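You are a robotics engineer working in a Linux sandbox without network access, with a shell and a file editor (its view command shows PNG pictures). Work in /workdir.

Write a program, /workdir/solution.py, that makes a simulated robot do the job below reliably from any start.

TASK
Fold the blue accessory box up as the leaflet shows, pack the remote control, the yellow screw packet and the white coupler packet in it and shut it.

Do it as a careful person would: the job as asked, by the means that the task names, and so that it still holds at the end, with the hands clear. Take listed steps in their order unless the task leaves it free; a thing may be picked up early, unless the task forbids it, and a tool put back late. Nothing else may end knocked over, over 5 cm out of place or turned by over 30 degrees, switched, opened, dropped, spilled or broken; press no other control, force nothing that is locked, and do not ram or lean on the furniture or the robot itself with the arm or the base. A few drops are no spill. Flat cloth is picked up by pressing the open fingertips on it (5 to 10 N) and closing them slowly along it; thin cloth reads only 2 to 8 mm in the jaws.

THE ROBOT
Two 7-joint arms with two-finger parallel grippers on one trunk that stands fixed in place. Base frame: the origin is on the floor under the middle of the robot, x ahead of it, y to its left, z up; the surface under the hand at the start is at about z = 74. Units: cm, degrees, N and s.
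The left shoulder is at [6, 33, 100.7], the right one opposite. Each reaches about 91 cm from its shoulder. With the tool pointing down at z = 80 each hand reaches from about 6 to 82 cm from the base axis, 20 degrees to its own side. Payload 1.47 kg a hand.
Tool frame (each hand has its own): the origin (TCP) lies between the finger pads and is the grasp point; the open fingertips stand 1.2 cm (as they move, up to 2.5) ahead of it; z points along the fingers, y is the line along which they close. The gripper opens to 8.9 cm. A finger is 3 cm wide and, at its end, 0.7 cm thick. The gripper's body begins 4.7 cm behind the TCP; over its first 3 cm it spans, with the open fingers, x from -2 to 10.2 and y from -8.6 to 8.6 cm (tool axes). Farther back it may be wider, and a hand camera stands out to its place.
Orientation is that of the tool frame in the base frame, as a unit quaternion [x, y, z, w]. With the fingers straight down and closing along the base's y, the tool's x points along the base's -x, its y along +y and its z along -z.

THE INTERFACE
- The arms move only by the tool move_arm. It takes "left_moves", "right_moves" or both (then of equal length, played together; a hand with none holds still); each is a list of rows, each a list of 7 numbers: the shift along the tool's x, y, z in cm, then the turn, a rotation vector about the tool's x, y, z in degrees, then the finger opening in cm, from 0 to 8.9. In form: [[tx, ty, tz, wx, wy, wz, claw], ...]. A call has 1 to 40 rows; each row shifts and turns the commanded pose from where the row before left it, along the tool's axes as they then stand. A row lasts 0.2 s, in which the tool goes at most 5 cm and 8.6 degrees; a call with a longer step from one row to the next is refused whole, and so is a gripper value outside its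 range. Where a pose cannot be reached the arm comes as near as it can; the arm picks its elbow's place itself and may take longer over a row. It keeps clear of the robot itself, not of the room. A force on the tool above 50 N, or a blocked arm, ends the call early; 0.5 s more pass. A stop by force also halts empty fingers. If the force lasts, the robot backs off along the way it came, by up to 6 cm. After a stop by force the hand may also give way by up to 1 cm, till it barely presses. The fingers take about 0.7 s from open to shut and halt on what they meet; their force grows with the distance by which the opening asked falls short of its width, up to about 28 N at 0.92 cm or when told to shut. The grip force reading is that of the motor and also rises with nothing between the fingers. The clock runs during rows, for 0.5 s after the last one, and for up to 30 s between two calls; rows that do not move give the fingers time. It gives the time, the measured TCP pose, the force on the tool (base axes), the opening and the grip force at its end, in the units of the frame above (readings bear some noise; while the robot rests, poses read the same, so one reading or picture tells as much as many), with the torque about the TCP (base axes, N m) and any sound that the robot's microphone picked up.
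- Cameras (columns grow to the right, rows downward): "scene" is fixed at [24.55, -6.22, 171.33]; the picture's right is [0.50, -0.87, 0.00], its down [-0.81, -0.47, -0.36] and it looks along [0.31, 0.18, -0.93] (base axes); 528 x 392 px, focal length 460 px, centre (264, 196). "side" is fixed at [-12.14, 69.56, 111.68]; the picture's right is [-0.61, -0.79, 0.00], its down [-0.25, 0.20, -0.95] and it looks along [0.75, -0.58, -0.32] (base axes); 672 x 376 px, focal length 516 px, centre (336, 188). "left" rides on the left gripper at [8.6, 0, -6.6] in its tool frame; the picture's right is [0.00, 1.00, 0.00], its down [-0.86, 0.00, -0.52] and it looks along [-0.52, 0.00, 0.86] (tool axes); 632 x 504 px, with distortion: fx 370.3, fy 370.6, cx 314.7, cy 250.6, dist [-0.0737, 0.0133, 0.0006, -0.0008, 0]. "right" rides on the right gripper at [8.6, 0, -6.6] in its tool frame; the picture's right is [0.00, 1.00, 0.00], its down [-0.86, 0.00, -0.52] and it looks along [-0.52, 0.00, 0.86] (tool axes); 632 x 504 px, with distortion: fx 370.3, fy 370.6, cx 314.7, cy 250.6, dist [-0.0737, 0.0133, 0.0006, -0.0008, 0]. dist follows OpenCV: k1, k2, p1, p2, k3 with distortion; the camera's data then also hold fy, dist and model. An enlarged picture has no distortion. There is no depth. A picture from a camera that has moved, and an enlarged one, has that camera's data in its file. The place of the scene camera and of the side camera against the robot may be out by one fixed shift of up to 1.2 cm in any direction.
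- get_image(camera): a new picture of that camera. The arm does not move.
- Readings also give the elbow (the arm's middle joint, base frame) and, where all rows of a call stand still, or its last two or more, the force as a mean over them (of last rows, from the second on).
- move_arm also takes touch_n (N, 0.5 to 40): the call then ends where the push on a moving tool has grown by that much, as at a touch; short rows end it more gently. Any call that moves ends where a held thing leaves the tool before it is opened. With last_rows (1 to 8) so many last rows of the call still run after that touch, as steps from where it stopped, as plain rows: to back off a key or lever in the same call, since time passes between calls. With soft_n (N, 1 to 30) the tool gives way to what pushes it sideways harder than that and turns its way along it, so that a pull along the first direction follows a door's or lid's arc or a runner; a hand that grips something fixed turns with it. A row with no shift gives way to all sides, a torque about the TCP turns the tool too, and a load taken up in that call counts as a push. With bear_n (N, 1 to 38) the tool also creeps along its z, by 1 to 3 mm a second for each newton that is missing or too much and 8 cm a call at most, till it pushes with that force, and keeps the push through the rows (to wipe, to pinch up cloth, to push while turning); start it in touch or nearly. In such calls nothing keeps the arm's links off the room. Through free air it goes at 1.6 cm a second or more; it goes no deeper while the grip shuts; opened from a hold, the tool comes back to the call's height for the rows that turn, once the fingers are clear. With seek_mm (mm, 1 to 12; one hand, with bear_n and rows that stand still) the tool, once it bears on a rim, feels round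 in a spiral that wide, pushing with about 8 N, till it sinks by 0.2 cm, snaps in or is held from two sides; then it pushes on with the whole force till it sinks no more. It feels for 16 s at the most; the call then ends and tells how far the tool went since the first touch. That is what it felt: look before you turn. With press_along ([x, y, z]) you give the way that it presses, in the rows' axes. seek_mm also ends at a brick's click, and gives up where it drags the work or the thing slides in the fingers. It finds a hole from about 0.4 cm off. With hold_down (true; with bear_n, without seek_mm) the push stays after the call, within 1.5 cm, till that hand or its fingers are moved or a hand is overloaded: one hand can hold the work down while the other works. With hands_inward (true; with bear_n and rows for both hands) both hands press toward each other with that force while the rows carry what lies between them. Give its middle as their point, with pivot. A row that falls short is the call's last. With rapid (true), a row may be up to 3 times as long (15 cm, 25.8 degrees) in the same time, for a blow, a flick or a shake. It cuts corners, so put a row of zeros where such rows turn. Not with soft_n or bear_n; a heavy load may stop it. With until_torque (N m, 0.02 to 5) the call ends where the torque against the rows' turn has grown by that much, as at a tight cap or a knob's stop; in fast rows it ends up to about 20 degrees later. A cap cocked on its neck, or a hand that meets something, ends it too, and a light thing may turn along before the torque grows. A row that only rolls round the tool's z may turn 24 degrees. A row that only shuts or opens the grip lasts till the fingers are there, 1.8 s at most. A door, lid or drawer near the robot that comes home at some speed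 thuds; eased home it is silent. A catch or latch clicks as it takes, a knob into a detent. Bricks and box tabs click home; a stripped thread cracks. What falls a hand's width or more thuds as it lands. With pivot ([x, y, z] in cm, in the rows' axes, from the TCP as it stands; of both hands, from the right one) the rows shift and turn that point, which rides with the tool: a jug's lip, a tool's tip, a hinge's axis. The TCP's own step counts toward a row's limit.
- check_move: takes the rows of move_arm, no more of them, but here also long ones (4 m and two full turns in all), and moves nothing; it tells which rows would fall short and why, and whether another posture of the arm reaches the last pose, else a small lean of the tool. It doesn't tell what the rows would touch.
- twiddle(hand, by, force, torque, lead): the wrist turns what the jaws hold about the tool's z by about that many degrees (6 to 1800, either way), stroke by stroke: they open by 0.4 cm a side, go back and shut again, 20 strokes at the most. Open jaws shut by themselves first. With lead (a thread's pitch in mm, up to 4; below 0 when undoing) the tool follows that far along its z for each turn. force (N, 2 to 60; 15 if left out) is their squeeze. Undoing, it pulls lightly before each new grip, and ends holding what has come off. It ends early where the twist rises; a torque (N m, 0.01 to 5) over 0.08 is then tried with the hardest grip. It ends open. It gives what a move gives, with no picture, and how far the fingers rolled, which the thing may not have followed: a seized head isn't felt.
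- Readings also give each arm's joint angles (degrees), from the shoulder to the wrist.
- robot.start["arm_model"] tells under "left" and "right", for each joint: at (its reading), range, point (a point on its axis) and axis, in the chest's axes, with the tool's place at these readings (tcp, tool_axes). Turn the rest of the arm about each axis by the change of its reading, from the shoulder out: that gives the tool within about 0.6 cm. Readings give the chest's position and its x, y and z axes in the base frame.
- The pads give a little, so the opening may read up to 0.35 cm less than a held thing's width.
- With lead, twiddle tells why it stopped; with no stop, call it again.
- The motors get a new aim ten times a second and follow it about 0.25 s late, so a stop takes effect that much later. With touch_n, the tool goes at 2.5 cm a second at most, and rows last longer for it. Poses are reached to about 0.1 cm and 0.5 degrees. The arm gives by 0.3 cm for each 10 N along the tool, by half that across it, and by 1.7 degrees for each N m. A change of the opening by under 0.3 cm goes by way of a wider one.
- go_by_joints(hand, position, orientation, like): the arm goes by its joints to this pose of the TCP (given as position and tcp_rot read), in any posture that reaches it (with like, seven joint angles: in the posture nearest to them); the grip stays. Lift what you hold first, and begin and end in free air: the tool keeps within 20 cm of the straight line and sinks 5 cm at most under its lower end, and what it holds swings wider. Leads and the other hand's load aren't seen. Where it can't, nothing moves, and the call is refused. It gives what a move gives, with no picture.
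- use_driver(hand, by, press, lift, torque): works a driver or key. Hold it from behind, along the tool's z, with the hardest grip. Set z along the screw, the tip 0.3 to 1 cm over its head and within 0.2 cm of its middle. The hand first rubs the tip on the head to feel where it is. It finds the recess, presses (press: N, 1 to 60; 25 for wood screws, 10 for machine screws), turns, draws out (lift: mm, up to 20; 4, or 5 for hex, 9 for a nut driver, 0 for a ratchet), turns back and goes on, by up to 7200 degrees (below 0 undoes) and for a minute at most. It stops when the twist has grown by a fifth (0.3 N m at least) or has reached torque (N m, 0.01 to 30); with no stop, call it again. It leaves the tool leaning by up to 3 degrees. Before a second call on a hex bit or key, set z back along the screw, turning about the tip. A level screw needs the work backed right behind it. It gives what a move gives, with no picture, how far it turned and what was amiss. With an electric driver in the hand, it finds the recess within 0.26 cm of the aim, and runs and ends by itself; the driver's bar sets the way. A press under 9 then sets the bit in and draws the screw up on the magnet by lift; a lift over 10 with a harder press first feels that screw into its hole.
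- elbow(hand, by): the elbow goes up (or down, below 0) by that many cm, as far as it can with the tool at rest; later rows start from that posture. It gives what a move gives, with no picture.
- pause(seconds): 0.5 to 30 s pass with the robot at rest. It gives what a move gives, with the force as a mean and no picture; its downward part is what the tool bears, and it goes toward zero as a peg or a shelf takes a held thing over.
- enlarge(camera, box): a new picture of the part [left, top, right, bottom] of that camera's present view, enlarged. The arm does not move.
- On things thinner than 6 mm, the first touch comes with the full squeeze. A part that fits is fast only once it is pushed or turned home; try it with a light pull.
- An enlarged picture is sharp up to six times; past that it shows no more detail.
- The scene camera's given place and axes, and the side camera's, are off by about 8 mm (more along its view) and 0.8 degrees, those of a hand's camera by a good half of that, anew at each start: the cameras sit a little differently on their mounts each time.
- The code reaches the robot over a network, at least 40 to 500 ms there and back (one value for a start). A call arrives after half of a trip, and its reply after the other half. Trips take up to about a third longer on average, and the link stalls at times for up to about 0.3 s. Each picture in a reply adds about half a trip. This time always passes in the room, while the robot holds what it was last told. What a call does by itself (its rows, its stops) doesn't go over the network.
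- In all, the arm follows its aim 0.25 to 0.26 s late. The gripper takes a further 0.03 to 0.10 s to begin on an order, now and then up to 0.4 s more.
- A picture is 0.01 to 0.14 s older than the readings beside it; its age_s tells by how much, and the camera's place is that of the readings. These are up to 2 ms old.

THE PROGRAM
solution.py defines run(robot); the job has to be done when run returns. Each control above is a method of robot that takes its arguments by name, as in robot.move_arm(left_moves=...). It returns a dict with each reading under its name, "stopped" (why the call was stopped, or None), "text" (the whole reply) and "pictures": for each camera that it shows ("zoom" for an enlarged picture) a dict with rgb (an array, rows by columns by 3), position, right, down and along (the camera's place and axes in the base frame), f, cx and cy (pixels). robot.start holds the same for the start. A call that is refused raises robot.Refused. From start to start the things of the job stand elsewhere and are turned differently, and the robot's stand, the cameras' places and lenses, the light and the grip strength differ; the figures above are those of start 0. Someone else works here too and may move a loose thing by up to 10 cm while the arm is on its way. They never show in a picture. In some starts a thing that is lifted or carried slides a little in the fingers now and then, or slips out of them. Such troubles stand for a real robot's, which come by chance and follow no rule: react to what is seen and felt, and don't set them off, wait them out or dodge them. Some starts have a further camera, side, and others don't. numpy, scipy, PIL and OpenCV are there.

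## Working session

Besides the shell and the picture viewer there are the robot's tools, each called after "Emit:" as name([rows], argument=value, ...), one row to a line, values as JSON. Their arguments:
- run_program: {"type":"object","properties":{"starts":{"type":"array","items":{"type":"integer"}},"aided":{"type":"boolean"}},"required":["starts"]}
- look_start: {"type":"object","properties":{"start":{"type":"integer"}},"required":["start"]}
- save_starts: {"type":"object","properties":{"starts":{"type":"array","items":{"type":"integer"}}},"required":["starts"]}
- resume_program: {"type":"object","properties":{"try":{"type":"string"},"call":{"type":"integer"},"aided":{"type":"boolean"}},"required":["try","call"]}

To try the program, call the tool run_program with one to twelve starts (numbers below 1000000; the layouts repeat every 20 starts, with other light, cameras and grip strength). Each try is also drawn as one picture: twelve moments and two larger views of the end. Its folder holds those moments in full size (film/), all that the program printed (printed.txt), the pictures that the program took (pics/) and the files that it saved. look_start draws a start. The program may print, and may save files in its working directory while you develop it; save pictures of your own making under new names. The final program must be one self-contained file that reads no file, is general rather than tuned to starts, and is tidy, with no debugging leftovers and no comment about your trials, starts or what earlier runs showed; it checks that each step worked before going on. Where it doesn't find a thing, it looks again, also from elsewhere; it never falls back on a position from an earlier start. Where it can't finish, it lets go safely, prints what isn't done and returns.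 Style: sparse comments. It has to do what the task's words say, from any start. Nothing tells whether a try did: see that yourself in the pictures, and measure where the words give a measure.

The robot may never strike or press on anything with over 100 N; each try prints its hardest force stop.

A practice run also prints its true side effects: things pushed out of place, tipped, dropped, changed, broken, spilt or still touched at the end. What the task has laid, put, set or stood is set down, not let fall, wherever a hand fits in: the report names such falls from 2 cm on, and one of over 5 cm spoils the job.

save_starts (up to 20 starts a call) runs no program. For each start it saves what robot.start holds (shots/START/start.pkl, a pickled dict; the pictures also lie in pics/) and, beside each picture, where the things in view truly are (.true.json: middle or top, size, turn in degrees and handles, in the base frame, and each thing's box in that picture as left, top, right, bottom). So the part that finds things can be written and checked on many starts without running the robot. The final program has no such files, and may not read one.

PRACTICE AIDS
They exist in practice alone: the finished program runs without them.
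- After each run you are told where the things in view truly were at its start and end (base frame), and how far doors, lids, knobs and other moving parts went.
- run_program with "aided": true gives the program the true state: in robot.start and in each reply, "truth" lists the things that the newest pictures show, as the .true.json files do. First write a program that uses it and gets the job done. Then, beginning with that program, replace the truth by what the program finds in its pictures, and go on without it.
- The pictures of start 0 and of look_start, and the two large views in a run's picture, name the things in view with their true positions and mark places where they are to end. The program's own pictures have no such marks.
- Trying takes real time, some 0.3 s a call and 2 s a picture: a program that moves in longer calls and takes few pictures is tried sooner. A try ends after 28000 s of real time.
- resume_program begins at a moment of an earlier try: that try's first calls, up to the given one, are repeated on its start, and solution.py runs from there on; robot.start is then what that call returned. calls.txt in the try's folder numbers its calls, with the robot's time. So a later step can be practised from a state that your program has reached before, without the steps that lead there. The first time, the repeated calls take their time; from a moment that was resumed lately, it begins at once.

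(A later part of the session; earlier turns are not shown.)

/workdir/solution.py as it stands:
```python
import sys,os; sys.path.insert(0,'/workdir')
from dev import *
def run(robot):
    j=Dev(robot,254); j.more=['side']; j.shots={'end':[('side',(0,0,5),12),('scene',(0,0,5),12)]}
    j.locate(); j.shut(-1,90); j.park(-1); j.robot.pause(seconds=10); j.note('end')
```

```bash
cd /workdir; ls; wc main.py dev.py solution.py
```

```text
__pycache__
dev.py
lib.py
main.py
pics
runs
shots
solution.py
start0
tools
  453  2954 21792 main.py
   55   262  3771 dev.py
    5    17   261 solution.py
  513  3233 25824 total
```

```bash
cd /workdir; cat main.py
```

```text
import re

import numpy as np
from scipy.spatial.transform import Rotation as Rot

X, Y, Z = np.eye(3)
HAND = {1: 'left', -1: 'right'}


def sin(a): return np.sin(np.radians(a))
def cos(a): return np.cos(np.radians(a))
def unit(a): return np.asarray(a, float) / np.linalg.norm(a)
def rot(axis, deg): return Rot.from_rotvec(unit(axis) * deg, degrees=True).as_matrix()


def tip_reach(gap):
    a = np.linspace(0, 0.85, 50)
    gaps = 2 * (0.8997 + 3.5465 * np.cos(a) - 4.2039 * np.sin(a))
    return float(np.interp(-gap, -gaps, 1.2 + 3.5465 * np.sin(a) + 4.2039 * (np.cos(a) - 1)))


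def tool_axes(az, lean):
    down = np.array([[cos(az), sin(az), 0], [sin(az), -cos(az), 0], [0, 0, -1]])
    return Rot.from_rotvec([-lean[1], lean[0], 0], degrees=True).as_matrix() @ down


def tool_angles(R, mid):
    up = -R[:, 2]
    lean = up[:2] / max(np.hypot(*up[:2]), 1e-9) * np.degrees(np.arctan2(np.hypot(*up[:2]), up[2]))
    x = Rot.from_rotvec([lean[1], -lean[0], 0], degrees=True).apply(R[:, 0])
    return (np.degrees(np.arctan2(x[1], x[0])) - mid + 180) % 360 + mid - 180, lean


def pose(point, az, lean=(0, 0), gap=0.0, toward=None, by=0.0):
    """Fingertip centre, azimuth of the camera, lean and opening. With toward, the place of the
    fingertips that lies by that much along the closing line goes to the point."""
    p = np.array(point, float)
    if toward is not None:
        y = tool_axes(az, lean)[:, 1]
        p -= y * by * np.sign(y @ toward)
    return np.array([*p, az, *lean, gap], float)


def moved(q, du=0.0, dv=0.0, dz=0.0, z=None, gap=None):
    q = q + [du, dv, dz, 0, 0, 0, 0]
    q[2] = q[2] if z is None else z
    q[6] = q[6] if gap is None else gap
    return q


def drawn_back(q, by, gap=None):
    return moved(q, *(-by * tool_axes(q[3], q[4:6])[:, 2]), gap=gap)


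def turned(q, point, axis, deg):
    R = rot(axis, deg)
    az, lean = tool_angles(R @ tool_axes(q[3], q[4:6]), q[3])
    return pose(point + R @ (q[:3] - point), az, lean, q[6])


def mirror(az, side):
    return az if side > 0 else 360 - az


class Arms:
    def __init__(self, robot):
        self.robot, self.last = robot, robot.start
        self.origin, self.axes = np.array([0, 0, 74.0]), np.eye(3)
        self.p, self.R, self.gap, self.adrift = {}, {}, {}, {}
        for s in HAND:
            self.sync(s)
            gap = self.opening(s)
            self.gap[s] = min(gap, 8.9) if gap > 0.1 else 0.0

    def sync(self, s):
        self.p[s] = np.array(self.last[HAND[s] + '_position'], float)
        self.R[s] = Rot.from_quat(self.last[HAND[s] + '_tcp_rot']).as_matrix()
        self.adrift[s] = False

    def opening(self, s):
        return self.last[HAND[s] + '_finger_gap']

    def force(self, s):
        return self.axes.T @ self.last.get(HAND[s] + '_mean force', self.last[HAND[s] + '_ft_force'])

    def at(self, s, measured=False):
        p, R, gap = self.p[s], self.R[s], self.gap[s]
        if measured:
            p, gap = self.last[HAND[s] + '_position'], self.opening(s)
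            R = Rot.from_quat(self.last[HAND[s] + '_tcp_rot']).as_matrix()
        az, lean = tool_angles(self.axes.T @ R, 180 + 140 * s)
        return pose(self.axes.T @ (p + R[:, 2] * tip_reach(gap) - self.origin), az, lean, gap)

    def tcp(self, q):
        R = self.axes @ tool_axes(q[3], q[4:6])
        return self.origin + self.axes @ q[:3] - R[:, 2] * tip_reach(q[6]), R

    def go(self, paths, step=3.5, turn=8.0, rest=0, holding=False, **options):
        paths = {s: np.vstack([self.at(s), *np.atleast_2d(path)]) for s, path in paths.items()}
        track = {s: [] for s in paths}
        for i in range(1, max(map(len, paths.values()))):
            legs = {s: (path[min(i - 1, len(path) - 1)], path[min(i, len(path) - 1)]) for s, path in paths.items()}
            n = 1
            for a, b in legs.values():
                n = max(n, np.linalg.norm((b - a)[:3]) / step, (abs(b[3] - a[3]) + np.linalg.norm((b - a)[4:6])) / turn)
            n = int(np.ceil(n - 1e-6))
            for s, (a, b) in legs.items():
                for k in range(1, n + 1):
                    q = a + (b - a) * k / n
                    if abs(b[6] - a[6]) < 0.31 * n:
                        q[6] = a[6] + np.clip(b[6] - a[6], -0.31 * k, 0.31 * k)
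                    track[s].append(q)
        for s in track:
            track[s] += track[s][-1:] * rest
        first = 0
        while first < len(track[next(iter(track))]):
            moves = {HAND[s] + '_moves': [self.row(s, q) for q in t[first:first + 40]] for s, t in track.items()}
            self.last = self.robot.move_arm(**moves, **options)
            stop = self.last['stopped'] or ''
            failed = stop or 'out of reach' in self.last['text']
            if failed or 'bear_n' in options:
                for s in track:
                    self.sync(s)
                    self.adrift[s] = True
            # Card that springs off a finger counts as a lost thing, too.
            if 'left the tool' in stop and not holding:
                first += max(1, int((re.findall(r'row (\d+)', stop) or [40])[0]) - 1)
            elif failed:
                return False
            else:
                first += 40
        return True

    def row(self, s, q):
        p, R = self.tcp(q)
        row = [*(self.R[s].T @ (p - self.p[s])), *Rot.from_matrix(self.R[s].T @ R).as_rotvec(degrees=True), q[6]]
        self.p[s], self.R[s], self.gap[s] = p, R, q[6]
        return [round(float(x), 5) for x in row]

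    def free(self, paths, **options):
        """A move that ends in free air, where the commanded pose can be read off again."""
        done = self.go(paths, rest=1, **options)
        for s in paths:
            if self.adrift[s]:
                self.sync(s)
        return done

    def home(self, s):
        az = 180 + 180 * s
        self.last = self.robot.go_by_joints(
            hand=HAND[s], position=[40, 4 + 34 * s, 103], like=[0, -27, 0, 132, 0, 75, 0],
            orientation=[float(x) for x in Rot.from_matrix(tool_axes(az, (0, 0))).as_quat()])
        self.sync(s)

    def bear(self, s, force, along, path=None, rows=6, **options):
        along = self.R[s].T @ self.axes @ unit(along)
        return self.go({s: self.at(s) if path is None else path}, rest=rows, bear_n=force,
                       press_along=[float(x) for x in along], **options)


CARD, FINGER, RIB, STIFF = 0.3, 0.7, 1.4, 16
HALF_U, HALF_V = 6.15, 9.83
FRONT_H, BACK_H, LID, FLAP, SIDE_H, RIM, INNER = 7.25, 7.3, 11.95, 6.6, 7.31, 0.66, 7.05


PAR = {}


class Job(Arms):
    def note(self, *a): pass

    def hold_down(self, s, u, v, az, gap, lean=(0, 0), force=26, brace=(0, 0)):
        q = pose([u, v, 0.8 + 1.3 * sin(np.hypot(*lean))], az, lean, gap)
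        self.free({s: [moved(q, z=max(10, self.at(s)[2])), moved(q, z=3.5), q]})
        self.bear(s, force, -Z, rows=7, hold_down=True)
        slack = np.clip((self.force(s)[:2] + brace) / STIFF, -1.2, 1.2)
        self.bear(s, force, -Z, moved(self.at(s), *slack), rows=2, step=0.25, hold_down=True)
        self.note('held', s, False)

    def lift_off(self, s, z=12):
        goal = moved(self.at(s), z=z)
        self.free({s: goal}) or self.free({s: goal})

    def park(self, s):
        q = self.at(s)
        q = moved(q, z=max(q[2], 13))
        aside = moved(q, dv=s * max(0, 24 - s * q[1]))
        home = pose(self.axes.T @ ([40, 4 + 34 * s, 101.5] - self.origin), mirror(360, s), gap=q[6])
        self.free({s: [q, aside, home]}, step=4.5)
        self.home(s)

    def pry(self, s, edge, inward, radius, az, lean, force, top):
        """Bends a flat panel up by the friction of the shut fingers on its edge, and lets it spring back."""
        def corner(a, deep, z=0.0):
            p = np.array([*edge, z]) + radius * inward + (radius - deep) * (sin(a) * Z - cos(a) * inward)
            return pose(p + 1.1 * sin(np.hypot(*lean)) * Z, az, lean, 0, inward, FINGER)

        start = corner(0, -0.7, 0.45)
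        self.free({s: [moved(start, z=max(8, self.at(s)[2])), moved(start, z=3), start]})
        self.bear(s, 4, -Z, rows=8)
        z, deep = self.at(s)[2] + 0.03 - corner(0, 0)[2], 0.1
        for _ in range(4):
            deep += 0.3
            self.go({s: corner(0, deep, z)}, step=0.3, rest=2)
            push = -self.force(s) @ inward - 0.4 * self.force(s)[2]
            self.note('edge', s, False)
            if push > 2.5:
                break
        deep += (force - push) / STIFF
        path, a = [corner(0, deep, z + 0.1)], 0
        while a < top:
            a += np.degrees(np.interp(radius * sin(a), [0, 1, 2], [0.25, 0.4, 0.6]) / radius)
            path.append(corner(a, deep, z + 0.1))
        self.go({s: path})
        self.note('pried', s)
        self.free({s: [corner(0.8 * top, deep), corner(0.6 * top, -0.3), corner(0.4 * top, -1.5)]}, step=1)
        self.note('sprung', s)

    def front_wall(self):
        v, side = -7, -15
        self.free({-1: pose([-15, v, 12], 90, (0, side)), 1: pose([3.5, v + 4, 14], 360, gap=8)})
        self.hold_down(1, 4.0, v + 4, 360, 8, brace=(-6, 0))
        hinge = np.array([-HALF_U, v, 0.15])
        self.pry(-1, (-HALF_U - FRONT_H, v), X, FRONT_H, 90, (0, side), 12, 50)

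        def under(a, out=0.0):
            q = pose(hinge + rot(Y, a) @ [-FRONT_H - out, 0, -0.15], 90, (-10, side), 0, X, RIB)
            return drawn_back(q, np.interp(a, [20, 60], [-1.5, -2]))

        def push(a, r=5.5):
            return pose(hinge + rot(Y, a) @ [-r, 0, -0.15], 90, (-12, side), 0, X, FINGER)
        self.go({-1: [under(20, 1), under(20), under(33, -0.2), under(48, -0.3), under(62, -0.3)]}, step=0.7)
        self.note('front 60', -1)
        self.go({-1: [push(a) for a in (80, 92, 105, 118)]}, step=1, rest=2)
        self.note('front over', -1)
        self.free({-1: [push(a) for a in (105, 90, 70, 55)] + [moved(push(55), du=-1, dv=-4, z=14)]})
        self.lift_off(1)

    def pinch_front(self, s, v, side=0):
        q = pose([-HALF_U, v, 3.4], 180 + 90 * s, (0, side))
        wide = moved(q, du=-1.8, gap=7.5)
        self.free({s: [moved(wide, z=max(12, self.at(s)[2])), moved(wide, z=10), wide]})
        self.go({s: [moved(q, du=-0.4, gap=2.5), q]}, step=0.5, rest=3)
        return q

    def let_go(self, s, gap=5, du=0.0, dv=0.0):
        q = moved(self.at(s), du, dv, gap=gap)
        self.free({s: [q, moved(q, z=10)]}, step=1.2)

    def back_wall(self):
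        self.free({-1: [moved(self.at(-1), z=15), pose([-4, -22, 16], 60, (0, -15)), pose([10, -18, 15], 0, (0, -15))]})
        grip = self.pinch_front(1, 3, 20)
        self.note('pinched', 1)
        front, back = np.array([-HALF_U, 0, 0.15]), np.array([HALF_U, 0, 0.15])

        def swung(a):
            q = turned(grip, front, Y, np.interp(a, [70, 135], [0, 18]))
            return moved(q, *(back + rot(Y, a) @ (front - back) - front))
        self.hold_down(-1, 12, -5, 0, 0, (0, -15), 20)
        self.go({1: [swung(a) for a in range(10, 51, 10)]}, step=1.2)
        self.note('back 50')
        self.go({1: [swung(a) for a in (60, 70, 80, 88)]}, step=1.2)
        self.note('back 88')
        self.bear(1, 9, -Z, rows=5)
        self.note('pressed', 1, False)
        sag = self.at(1) - swung(88)
        self.free({-1: [moved(self.at(-1), z=4), moved(self.at(-1), du=3, dv=-10, z=15), pose([12, -32, 18], 0, (0, -15))]})
        self.bear(1, 9, -Z, [swung(a) + sag for a in (96, 104, 112)], rows=0, step=0.8)
        self.note('back 112', 1)
        self.go({1: [swung(a) for a in (120, 128, 136)]}, step=0.8, rest=20)
        self.note('back over', 1)
        self.free({1: [swung(a) for a in range(120, -1, -10)]}, step=2)
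        self.note('back done', 1)
        self.go({1: [turned(grip, front, Y, a) for a in (15, 30, 45)]}, turn=5, rest=15)
        self.note('front over', 1)
        self.go({1: [turned(grip, front, Y, a) for a in (30, 15, 0)]})
        self.note('front done', 1)

    def carry(self, s, shift, turn):
        q = self.at(s)
        goal = moved(turned(q, np.zeros(3), Z, turn), *shift)
        self.go({s: [moved(q, dz=0.6), moved(goal, dz=0.6), goal]}, step=2, turn=4)
        self.origin, self.axes = self.origin + self.axes @ [*shift, 0], self.axes @ rot(Z, turn)

    def ear(self, s, wall, stands):
        """Pushes an ear in past square. stands: the wall's angle at first, halfway and at the end."""
        back = wall > 0

        def push(a, stand=None, off=0.0):
            stand = stand or np.interp(a, [0, 45, 90, 150], [stands[1] - 5 * back, stands[1], stands[1] - 5 * back, stands[2]])
            up, inward = np.array([wall * cos(stand), 0, sin(stand)]), np.array([-wall * sin(stand), 0, cos(stand)])
            az = mirror(375 if back else 360, s)
            lean = (np.interp(a, [0, 15, 45], [8, -6, -15]), s * 52) if back else (-12 * (a > 40), 25 * s)
            x, y, _ = tool_axes(az, lean).T
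            out = s * Y * sin(a) - inward * cos(a)
            p = [wall * HALF_U, s * 9.5, 0.15] + np.interp(a, [0, 70], [3.4, 2.2]) * up
            p += np.interp(a, [30, 70], [4.4, 4]) * (s * Y * cos(a) + inward * sin(a))
            return pose(p + out * (off + 0.15 + 1.5 * abs(x @ out) + FINGER * abs(y @ out)), az, lean)

        start = push(0, stands[0], 1.0)
        self.free({s: [drawn_back(start, 15), start]})
        self.go({s: [push(a) for a in (*range(0, 151, 15), 162)]}, step=1.2, rest=8)
        self.note('ear over', s)
        self.free({s: [push(a) for a in (130, 110, 90, 70)] + [drawn_back(push(70), 12)]}, step=2)

    def nudge_back(self, s):
        def behind(a, v):
            return pose([HALF_U, s * v, 0.15] + 12.5 * (X * cos(a) + Z * sin(a)) + 1.7 * (X * sin(a) - Z * cos(a)), mirror(360, s), (8, s * 50))
        self.free({s: [behind(60, 21), behind(48, 21), behind(48, 11.5)]})
        self.go({s: [behind(a, 11.5) for a in (60, 70, 80, 88, 94)]}, step=1.5, rest=6)
        self.note('nudged', s)
        self.free({s: [behind(80, 11.5), behind(62, 11.5), behind(62, 22)]})
        self.note('nudged', s)

    def pinch_ears(self, s):
        """Pinches the tips of both ears and draws them down to the floor, which stands both walls up."""
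        grip = pose([0.3, s * 9.55, 1.8], 180)
        self.free({s: [moved(grip, z=14, gap=3.5), moved(grip, gap=3.5)]})
        self.go({s: grip}, rest=4)
        self.note('ears pinched', s)
        self.let_go(-s, 4)
        self.bear(s, 30, -Z, rows=12, hold_down=True)
        self.note('ears down', s)
        return moved(grip, z=0.1)

    def side(self, s, grip, edge):
        """Raises the side wall, rolls its inner half over the ears and squeezes the tabs home."""
        roll, pivot = 15, np.array([0, -s * edge, 0])
        crease = np.array([0, s * HALF_V, 0.15])

        def finger(w, z, lean, gap=0.0, out=0.0, u=-2.3, forward=12):
            q = pose([u, s * (HALF_V + w), z + 1.5 * sin(forward)], mirror(360, s), (-forward, 0), gap, -s * Y, gap / 2 + out)
            return turned(q, np.array([0, s * (HALF_V + w), z]), -s * X, lean)

        def hook(r, a, lean, out=0.0):
            tip = pivot + rot(s * X, r) @ (crease - pivot) + (15.2 + out) * (s * Y * cos(a) + Z * sin(a))
            return finger(s * tip[1] - HALF_V - 3.2 * sin(lean), tip[2] - 3.2 * cos(lean), lean, 0, RIB, forward=12 * (1 - r / roll))

        def holder(r):
            return turned(grip, pivot, s * X, r)
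        self.free({-s: [holder(roll / 2), holder(roll)], s: moved(hook(roll, 6, 50, 5), z=20)})
        self.free({s: [hook(roll, 6, 50, 4), hook(roll, 6, 50)]})
        plan = [(roll, 24, 50), (11, 33, 48), (7, 43, 44), (3, 53, 38), (0, 62, 32)]
        self.go({-s: [holder(r) for r, _, _ in plan], s: [hook(*p) for p in plan]}, step=1.5)
        self.note('side 60')
        self.go({s: [finger(2.5, 12, 30, 0, FINGER), finger(0, 12.6, 30, 2, FINGER), finger(-2.6, 11.7, 30, 5, FINGER),
                     finger(-4, 9.8, 26, 7, FINGER / 2), finger(-4.2, 8, 20, 7)]}, step=0.6)
        self.note('roll 90', s)
        self.go({s: [finger(-4.3, 6.8, 14, 5.6), finger(-4.2, 5.2, 6, 4.6)]}, step=0.3)
        self.note('roll 120', s)
        for z, gap in ((3.6, 3.6), (2, 3.5), (1.05, 3.3), (1.05, 0.85)):
            grip = finger(0.15 - gap, z, 0, gap)
            self.go({s: grip}, step=0.25, rest=3)
            self.note('squeezed', s)
        self.bear(s, 28, -Z, rows=10)
        self.note('pressed', s)
        grip = moved(self.at(s), dz=0.6, gap=0)
        self.free({s: grip})
        return grip

    def stow(self, centre, az, width, v, hold):
        """Carries a thing that lies at centre along az into the box, and sets it down along the box's depth."""
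        away = (centre - self.axes.T @ ([6, -33, 0] - self.origin))[:2]
        along, across = np.array([cos(az), sin(az)]), np.array([-sin(az), cos(az)])
        bank = np.clip(2.2 * (np.linalg.norm(away - 12 * along) - 67), 0, 15) * np.sign(away @ across)
        hold = hold + 1.5 * sin(25)
        grip = pose([*centre[:2], centre[2] + hold + width / 2 * sin(abs(bank))], az, -25 * along - bank * across, width + 2)
        gate = pose([-3, -26, 14], 0, (-25, 0), grip[6])
        past = moved(grip, dv=min(0, -26 - grip[1]), z=14)
        self.free({-1: [moved(self.at(-1), z=14), gate, past, moved(grip, z=14), moved(grip, z=5), grip]})
        self.go({-1: moved(grip, gap=width - 1)}, rest=3)
        self.note('gripped', -1)
        spot = pose([0.35, v, CARD + hold], 0, (-25, 0), width - 1)
        way = [moved(grip, z=14), past, gate, moved(spot, du=-1, z=13), moved(spot, z=10), moved(spot, dz=1)]
        self.go({-1: [moved(q, gap=width - 1) for q in way]}, holding=True)
        self.go({-1: moved(spot, dz=0.05)}, step=0.4)
        self.note('down', -1)
        loose = moved(spot, dz=0.1, gap=width + 0.6)
        self.free({-1: [loose, moved(loose, z=4)]}, step=1)

    def shove(self, v, s, width):
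        """Pushes a packet that lies at v aside to make room in the middle."""
        start = pose([0.35, v - s * (width / 2 + FINGER + 0.6), 1.4], 0, (-25, 0))
        end = pose([0.35, s * (7.7 - width - FINGER), 1.4], 0, (-25, 0))
        self.free({-1: [moved(start, z=4), start, end, moved(end, dv=-0.5 * s), moved(end, dv=-0.5 * s, z=13)]}, step=1.5)

    def lid_hinge(self, stand):
        return np.array([HALF_U + BACK_H * cos(stand), 0, 0.15 + BACK_H * sin(stand)])

    def flap(self, s, stand):
        up = X * cos(stand) + Z * sin(stand)
        crease = self.lid_hinge(stand) + LID * up
        grip = turned(pose(crease + [0, s * 4.5, 4.2], 180 + 270 * s, (0, s * 63)), crease, Y, 90 - stand)
        self.free({s: [drawn_back(grip, 14, 6), moved(grip, gap=6)]})
        self.go({s: grip}, rest=3)
        self.note('flap held', s)
        self.go({s: [turned(grip, crease, -Y, a) for a in range(10, 111, 10)]}, rest=2)
        self.note('flap over', s)
        self.go({s: [turned(grip, crease, -Y, a) for a in range(100, 59, -10)]})
        self.free({s: [moved(self.at(s), gap=3), drawn_back(self.at(s), 14, 3)]})
        self.note('flap done', s)

    def wing(self, s, stand):
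        """Pushes a wing round and squeezes it towards the lid, so far that it springs back to square."""
        crease = self.lid_hinge(stand) + 7 * (X * cos(stand) + Z * sin(stand)) + s * 8.7 * Y
        az, lean = 180 + 90 * s, (0, s * 65)
        x = tool_axes(az, lean)[:, 0]

        def push(a, room=None, off=0.0):
            out = X * cos(a) + s * Y * sin(a)
            p = crease + 4.3 * (s * Y * cos(a) - X * sin(a)) + (0.15 + off) * out
            p += (FINGER * max(0, cos(a)) * X + 1.5 * abs(x[1]) * s * Y)
            gap = 0 if room is None else crease[0] + 0.15 + room - p[0]
            return pose(p + gap / 2 * X, az, lean, gap)

        start = push(0, off=2)
        self.free({s: [drawn_back(start, 10), start]})
        self.go({s: [push(a) for a in range(0, 91, 15)]}, step=1.2)
        self.note('wing 90', s)
        self.go({s: [push(90, 1.2), push(105, 1.2), push(120, 1), push(135, 0.5), push(150, 0), push(162, 0)]}, step=0.7, rest=5)
        self.note('wing over', s)
        self.free({s: [push(135, 0.5), push(110, 1.2), push(90, 1.2), drawn_back(push(90, 1.2), 10)]}, step=2)
        self.note('wing done', s)

    def shut(self, s, stand):
        """One finger takes the lid down, the other curls the flap in behind the front wall."""
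        hinge = self.lid_hinge(stand) + s * 2 * Y

        def ray(a):
            return Z * cos(a) - X * sin(a)

        def claw(tilt, bend, d, room=0.0):
            lean, corner = 0.35 * max(tilt, 0), hinge + LID * ray(tilt)
            front = corner + d * ray(tilt + bend) + 0.15 * ray(tilt + bend - 90)
            back = corner + 0.15 * ray(tilt - 90)
            back = back + ray(tilt) * ((front - back) @ ray(lean)) / cos(tilt - lean) + room * X
            return pose((front + back) / 2, 180 + 90 * s, (-lean, 0), np.linalg.norm(back - front))

        def press(tilt, gap):
            return pose(hinge + 8.5 * ray(tilt) + 0.15 * ray(tilt - 90), 180 + 90 * s, (-23, 0), gap, X, gap / 2)

        tilt = stand - 90
        start = claw(tilt, 112, 4.5, 1.5)
        self.free({s: [moved(start, dv=12 * s, dz=10), moved(start, dz=10), moved(start, dz=5)]})
        self.go({s: [start, claw(tilt, 112, 4.5)]}, step=1)
        self.note('claw', s)
        for tilts in ((5, 13, 20), (26, 32, 38, 44), (50, 55), (60, 64), (68, 72)):
            self.go({s: [claw(a, np.interp(a, [20, 45, 64, 72], [112, 121, 121, 112]), np.interp(a, [0, 50], [4.5, 3.8])) for a in tilts]}, step=0.8)
            self.note('lid', s)
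        self.go({s: [press(a, 7) for a in (72, 78, 84, 89, 93)]}, step=0.8, rest=2)
        self.note('lid down', s)
        self.free({s: [moved(self.at(s), du=-0.5, dz=2), moved(self.at(s), du=-1, z=20)]})
        self.note('lid free', s)
```

```bash
cd /workdir; cat dev.py; cat solution.py; ls tools; cat tools/dry.sh; cat lib.py
```

```text
import sys, cv2, pickle; sys.path.insert(0,'/workdir')
from main import *
import main
np.set_printoptions(precision=2, suppress=True, linewidth=200)
def project(c,P):
    d=np.asarray(P,float)-c['position']; z=d@c['along']; return np.array([c['cx']+c['f']*(d@c['right'])/z,c['cy']+c['f']*(d@c['down'])/z])
class Spy:
    def __init__(s,r): s.r=r; s.start=r.start; s.n=0; s.log=[('start',{},{a:b for a,b in r.start.items() if a not in('pictures','truth')})]; s.Refused=r.Refused
    def __getattr__(s,k):
        f=getattr(s.r,k)
        def g(**kw):
            s.n+=1; o=f(**kw)
            if k!='get_image' and k!='enlarge': s.log.append((k,kw,{a:b for a,b in o.items() if a not in('pictures','truth')})); pickle.dump(s.log,open('log.pkl','wb'))
            if k in('move_arm','go_by_joints','elbow'):
                e=[l for l in o['text'].split('\n') if not l.startswith(('stops so far','t:','left_','right_','chest','left joints','right joints'))]
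                if e: print('   >>',s.n,' '.join(e).replace('out of reach, approached as far as the arm can','short').replace('; the commanded pose is now the measured one','').replace('the arm would','')[:170])
            return o
        return g
def key(n): return ''.join(w[0] for w in n[19:].split())
class Dev(Job):
    cams={}; shots={}; more=[]
    def __init__(s,robot,n0=0):
        r=Spy(robot); r.n=n0; super().__init__(r); s.adrift={1:n0>0,-1:n0>0}
    def truth(s,cam='scene'):
        r=s.robot.get_image(camera=cam); s.cams[cam]=r['pictures'][cam]; s.tr={t['name']:t for t in r.get('truth') or []}; return s.tr
    def locate(s,*a,**k):
        b=s.truth().get('blue accessory box') or s.truth('side').get('blue accessory box')
        s.origin=np.array([*b['centre'][:2],74.0]); s.axes=rot(Z,b['yaw']+90)
    def ang(s,cam='scene'):
        T=dict(s.truth(cam))
        for c in s.more: T={**s.truth(c),**T}
        T=dict(sorted(T.items(),key=lambda x:x[0][19:][::-1])); o=' '.join(f"{key(n)}={t['now']:.0f}" for n,t in T.items() if 'now' in t and abs(t['now'])>1.5)
        b=T.get('blue accessory box')
        if b: o+=f" box{(s.axes.T@(b['centre']-s.origin)).round(1)} y{b['yaw']+90-np.degrees(np.arctan2(s.axes[1,0],s.axes[0,0])):.0f} t{b['tilt']}"
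        return o
    def note(s,tag,h=None,look=True):
        o=f'[{s.robot.n}] {tag}:'
        for k in ([h] if h else HAND): o+=f' {HAND[k][0]}{s.at(k,True)[:3]} F{s.force(k).round(1)} g{s.opening(k):.1f}'
        print(o, s.ang() if look else '')
        if look and tag in s.shots:
            for cam,P,r in s.shots[tag]: s.zoom(f'z{s.robot.n:03d}_{cam}',cam,P,r)
    def zoom(s,name,cam,P=(0,0,5),r=14):
        if cam not in s.cams: s.truth(cam)
        c=s.cams[cam]; P=s.origin+s.axes@np.array(P,float); q=project(c,P); k=c['f']*r/np.linalg.norm(P-c['position']); H,W=c['rgb'].shape[:2]
        z=s.robot.enlarge(camera=cam,box=[int(x) for x in(max(0,q[0]-k*W/H),max(0,q[1]-k),min(W,q[0]+k*W/H),min(H,q[1]+k))])
        cv2.imwrite(name+'.png',z['pictures']['zoom']['rgb'][...,::-1])
    def snap(s,name,cam):
        s.truth(cam); cv2.imwrite(name+'.png',s.cams[cam]['rgb'][...,::-1])
    def thing(s,name):
        t=s.truth().get(name) or s.truth('right').get(name) or s.truth('side')[name]
        c=s.axes.T@(np.array([*t['centre'][:2],t['foot_top_z'][0]])-s.origin)
        return c,(t['yaw']+90-np.degrees(np.arctan2(s.axes[1,0],s.axes[0,0]))+50)%180-50,t['size'][0]
    def goods(s):
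        T={**s.truth('side'),**s.truth('right'),**s.truth('left'),**s.truth()}
        print('   goods',' '.join(f"{n[:3]}{(s.axes.T@(T[n]['centre']-s.origin)).round(1)} y{T[n]['yaw']+90-np.degrees(np.arctan2(s.axes[1,0],s.axes[0,0])):.0f} t{T[n]['tilt']}" for n in('remote control','yellow screw packet','white coupler packet') if n in T))
import sys,os; sys.path.insert(0,'/workdir')
from dev import *
def run(robot):
    j=Dev(robot,254); j.more=['side']; j.shots={'end':[('side',(0,0,5),12),('scene',(0,0,5),12)]}
    j.locate(); j.shut(-1,90); j.park(-1); j.robot.pause(seconds=10); j.note('end')
arm.py
dry.sh
fake.py
log.py
main_rollunder.py
mont.py
rect.py
export OMP_NUM_THREADS=1 OPENBLAS_NUM_THREADS=1; J6=${J6:--99} python3 /workdir/tools/fake.py "$@" 2>&1 | grep -v '^[1-9][0-9]* t[0-9]* $' | cut -c1-${W:-220}
import numpy as np, cv2, pickle
from scipy.spatial.transform import Rotation as Rot
np.set_printoptions(precision=2, suppress=True, linewidth=200)
def rot(axis, deg):
    a=np.asarray(axis,float); return Rot.from_rotvec(a/np.linalg.norm(a)*np.radians(deg)).as_matrix()
X,Y,Z=np.eye(3)
DOWN=np.diag([-1.,1,-1])
class Bot:
    def __init__(s,robot):
        s.r=robot; s.last=robot.start; s.p={}; s.R={}; s.g={}
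        for h in('left','right'):
            s.sync(h); s.g[h]=float(np.clip(s.last[h+'_finger_gap'],0,8.9))
            if s.g[h]<0.1: s.g[h]=0
        s.o=np.zeros(3); s.B=np.eye(3); s.n=0; s.cams=dict(robot.start.get('pictures',{}))
    def sync(s,h):
        s.p[h]=np.array(s.last[h+'_position'],float); s.R[h]=Rot.from_quat(s.last[h+'_tcp_rot']).as_matrix()
    def frame(s,o,yaw): s.o=np.array(o,float); s.B=rot(Z,yaw)
    def pose(s,h): return s.B.T@(s.p[h]-s.o), s.B.T@s.R[h]
    def meas(s,h): return s.B.T@(np.array(s.last[h+'_position'])-s.o), s.B.T@Rot.from_quat(s.last[h+'_tcp_rot']).as_matrix()
    def force(s,h): return s.B.T@np.array(s.last.get(h+'_mean force',s.last[h+'_ft_force']))
    def go(s,left=None,right=None,v=3.0,w=8.0,hold=0,**kw):
        W={h:(x if isinstance(x,list) else [x]) for h,x in(('left',left),('right',right)) if x is not None}
        n=max(len(x) for x in W.values()); rows={h:[] for h in W}
        for i in range(n):
            T={}; k=1
            for h,x in W.items():
                t=x[min(i,len(x)-1)]
                p=s.p[h] if t[0] is None else s.o+s.B@np.array(t[0],float)
                R=s.R[h] if len(t)<2 or t[1] is None else s.B@t[1]
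                g=s.g[h] if len(t)<3 or t[2] is None else t[2]
                rv=Rot.from_matrix(s.R[h].T@R).as_rotvec(degrees=True)
                T[h]=(p,rv,g); k=max(k,int(np.ceil(np.linalg.norm(p-s.p[h])/v-1e-6)),int(np.ceil(np.linalg.norm(rv)/w-1e-6)))
            for h,(p,rv,g) in T.items():
                d=(p-s.p[h])/k; g0=s.g[h]
                for j in range(k):
                    rows[h].append([*map(float,s.R[h].T@d),*map(float,rv/k),float(g0+(g-g0)*(j+1)/k)])
                    s.R[h]=s.R[h]@Rot.from_rotvec(rv/k,degrees=True).as_matrix()
                s.p[h]=p; s.g[h]=g
        for h in W: rows[h]+=[[0,0,0,0,0,0,float(s.g[h])]]*hold
        N=len(next(iter(rows.values())))
        for a in range(0,N,40):
            s.last=s.r.move_arm(**{h+'_moves':r[a:a+40] for h,r in rows.items()},**kw); s.n+=1
            extra=[l for l in s.last['text'].split('\n') if not l.startswith(('stops so far','t:','left_','right_','chest','left joints','right joints'))]
            if extra: print('   >>',s.n,' '.join(extra).replace('the force on the tool changed by as much as was asked; the commanded pose now lies on the row\'s line, as far along as the tool got','touch'))
            if s.last['stopped']:
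                for h in W: s.sync(h)
                break
        return s.last
    def show(s,tag='',hs='lr'):
        o=f'{tag} n={s.n}'
        for h in[x for x in('left','right') if x[0] in hs]:
            p,R=s.meas(h); pc,Rc=s.pose(h)
            o+=f' | {h[0]} p{p} e{p-pc} a{np.degrees(Rot.from_matrix(Rc.T@R).magnitude()):.1f} F{s.force(h).round(1)} g{s.last[h+"_finger_gap"]}'
        print(o)
    def ang(s,keys=None,tag='',cam='scene'):
        s.pic(cam); a=angles(s.tr)
        if keys: a=' '.join(x for x in a.replace(', ',',').split() if x.split('=')[0] in keys.split() or (x[:3]=='box' and 'box' in keys))
        print('   ',tag,a)
    def snap(s,name,cam,box=None):
        c=s.pic(cam,box); cv2.imwrite(name+'.png',c['rgb'][...,::-1]); return c
    def zoom(s,name,cam,P,r):
        c=s.cams.get(cam) or s.pic(cam); s.cams[cam]=c; q=project(c,s.o+s.B@np.array(P,float)); k=c['f']*r/np.linalg.norm(s.o+s.B@np.array(P,float)-c['position']); H,W=c['rgb'].shape[:2]
        return s.snap(name,cam,[max(0,q[0]-k*W/H),max(0,q[1]-k),min(W,q[0]+k*W/H),min(H,q[1]+k)])
    def pic(s,cam,box=None):
        s.n+=1
        r=s.r.get_image(camera=cam) if box is None else s.r.enlarge(camera=cam,box=[int(x) for x in box])
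        s.tr=r.get('truth'); return r['pictures'][cam if box is None else 'zoom']
def boxframe(tr):
    T={t['name']:t for t in tr}; b=T['blue accessory box']; return [*b['centre'][:2],74.0], b['yaw']+90
def angles(tr):
    if not tr: return None
    o=[]
    for t in tr:
        if 'now' in t: o.append(''.join(w[0] for w in t['name'][19:].split())+'=%.0f'%t['now'])
        elif t['name']=='blue accessory box': o.append(f"box{t['centre']} {t['yaw']} tilt{t['tilt']}")
    return ' '.join(o)
def project(c,P):
    d=np.asarray(P,float)-c['position']; z=d@c['along']; x=d@c['right']/z; y=d@c['down']/z
    if 'dist' in c:
        k1,k2,p1,p2,k3=c['dist']; r=x*x+y*y; q=1+r*(k1+r*(k2+r*k3))
        x,y=x*q+2*p1*x*y+p2*(r+2*x*x),y*q+p1*(r+2*y*y)+2*p2*x*y
    return np.stack([c['cx']+c['f']*x,c['cy']+c.get('fy',c['f'])*y],-1)
def ori(z,x):
    z=np.array(z,float); z/=np.linalg.norm(z); x=np.array(x,float); x=x-z*(x@z); x/=np.linalg.norm(x); return np.column_stack([x,np.cross(z,x),z])
def tipz(g):
    th=np.linspace(0,0.85,50); gap=2*(3.5+3.5465*np.cos(th)-4.2039*np.sin(th)-2.6003)
    return float(np.interp(-g,-gap,1.2+3.5465*np.sin(th)+4.2039*(np.cos(th)-1)))
def sd(a): return np.sin(np.radians(a))
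def cd(a): return np.cos(np.radians(a))
def at(P,R,g=0,x=0,y=0,z=0):
    "tool pose that puts the fingertip point (x,y,tip+z) at P"
    return (np.array(P,float)-R@np.array([x,y,tipz(g)+z]),R,g)
def tip(b,h,x=0,y=0,meas=False):
    p,R=b.meas(h) if meas else b.pose(h); return p+R@[x,y,tipz(b.g[h])]
def hold(b,h,P,R,g,f=25,lift=0.3):
    b.go(**{h:at([P[0],P[1],0.3+lift+0.3],R,g)},hold=1)
    b.go(**{h:(None,)},hold=8,bear_n=f,hold_down=True,press_along=[float(x) for x in R.T@-Z])
def reframe(b,cam='scene'):
    b.pic(cam); b.frame(*boxframe(b.tr))
def A(b,key,cam='scene'):
    b.pic(cam)
    for t in b.tr:
        if 'now' in t and ''.join(w[0] for w in t['name'][19:].split())==key: return t['now']
def fl(v): return [float(x) for x in v]
```

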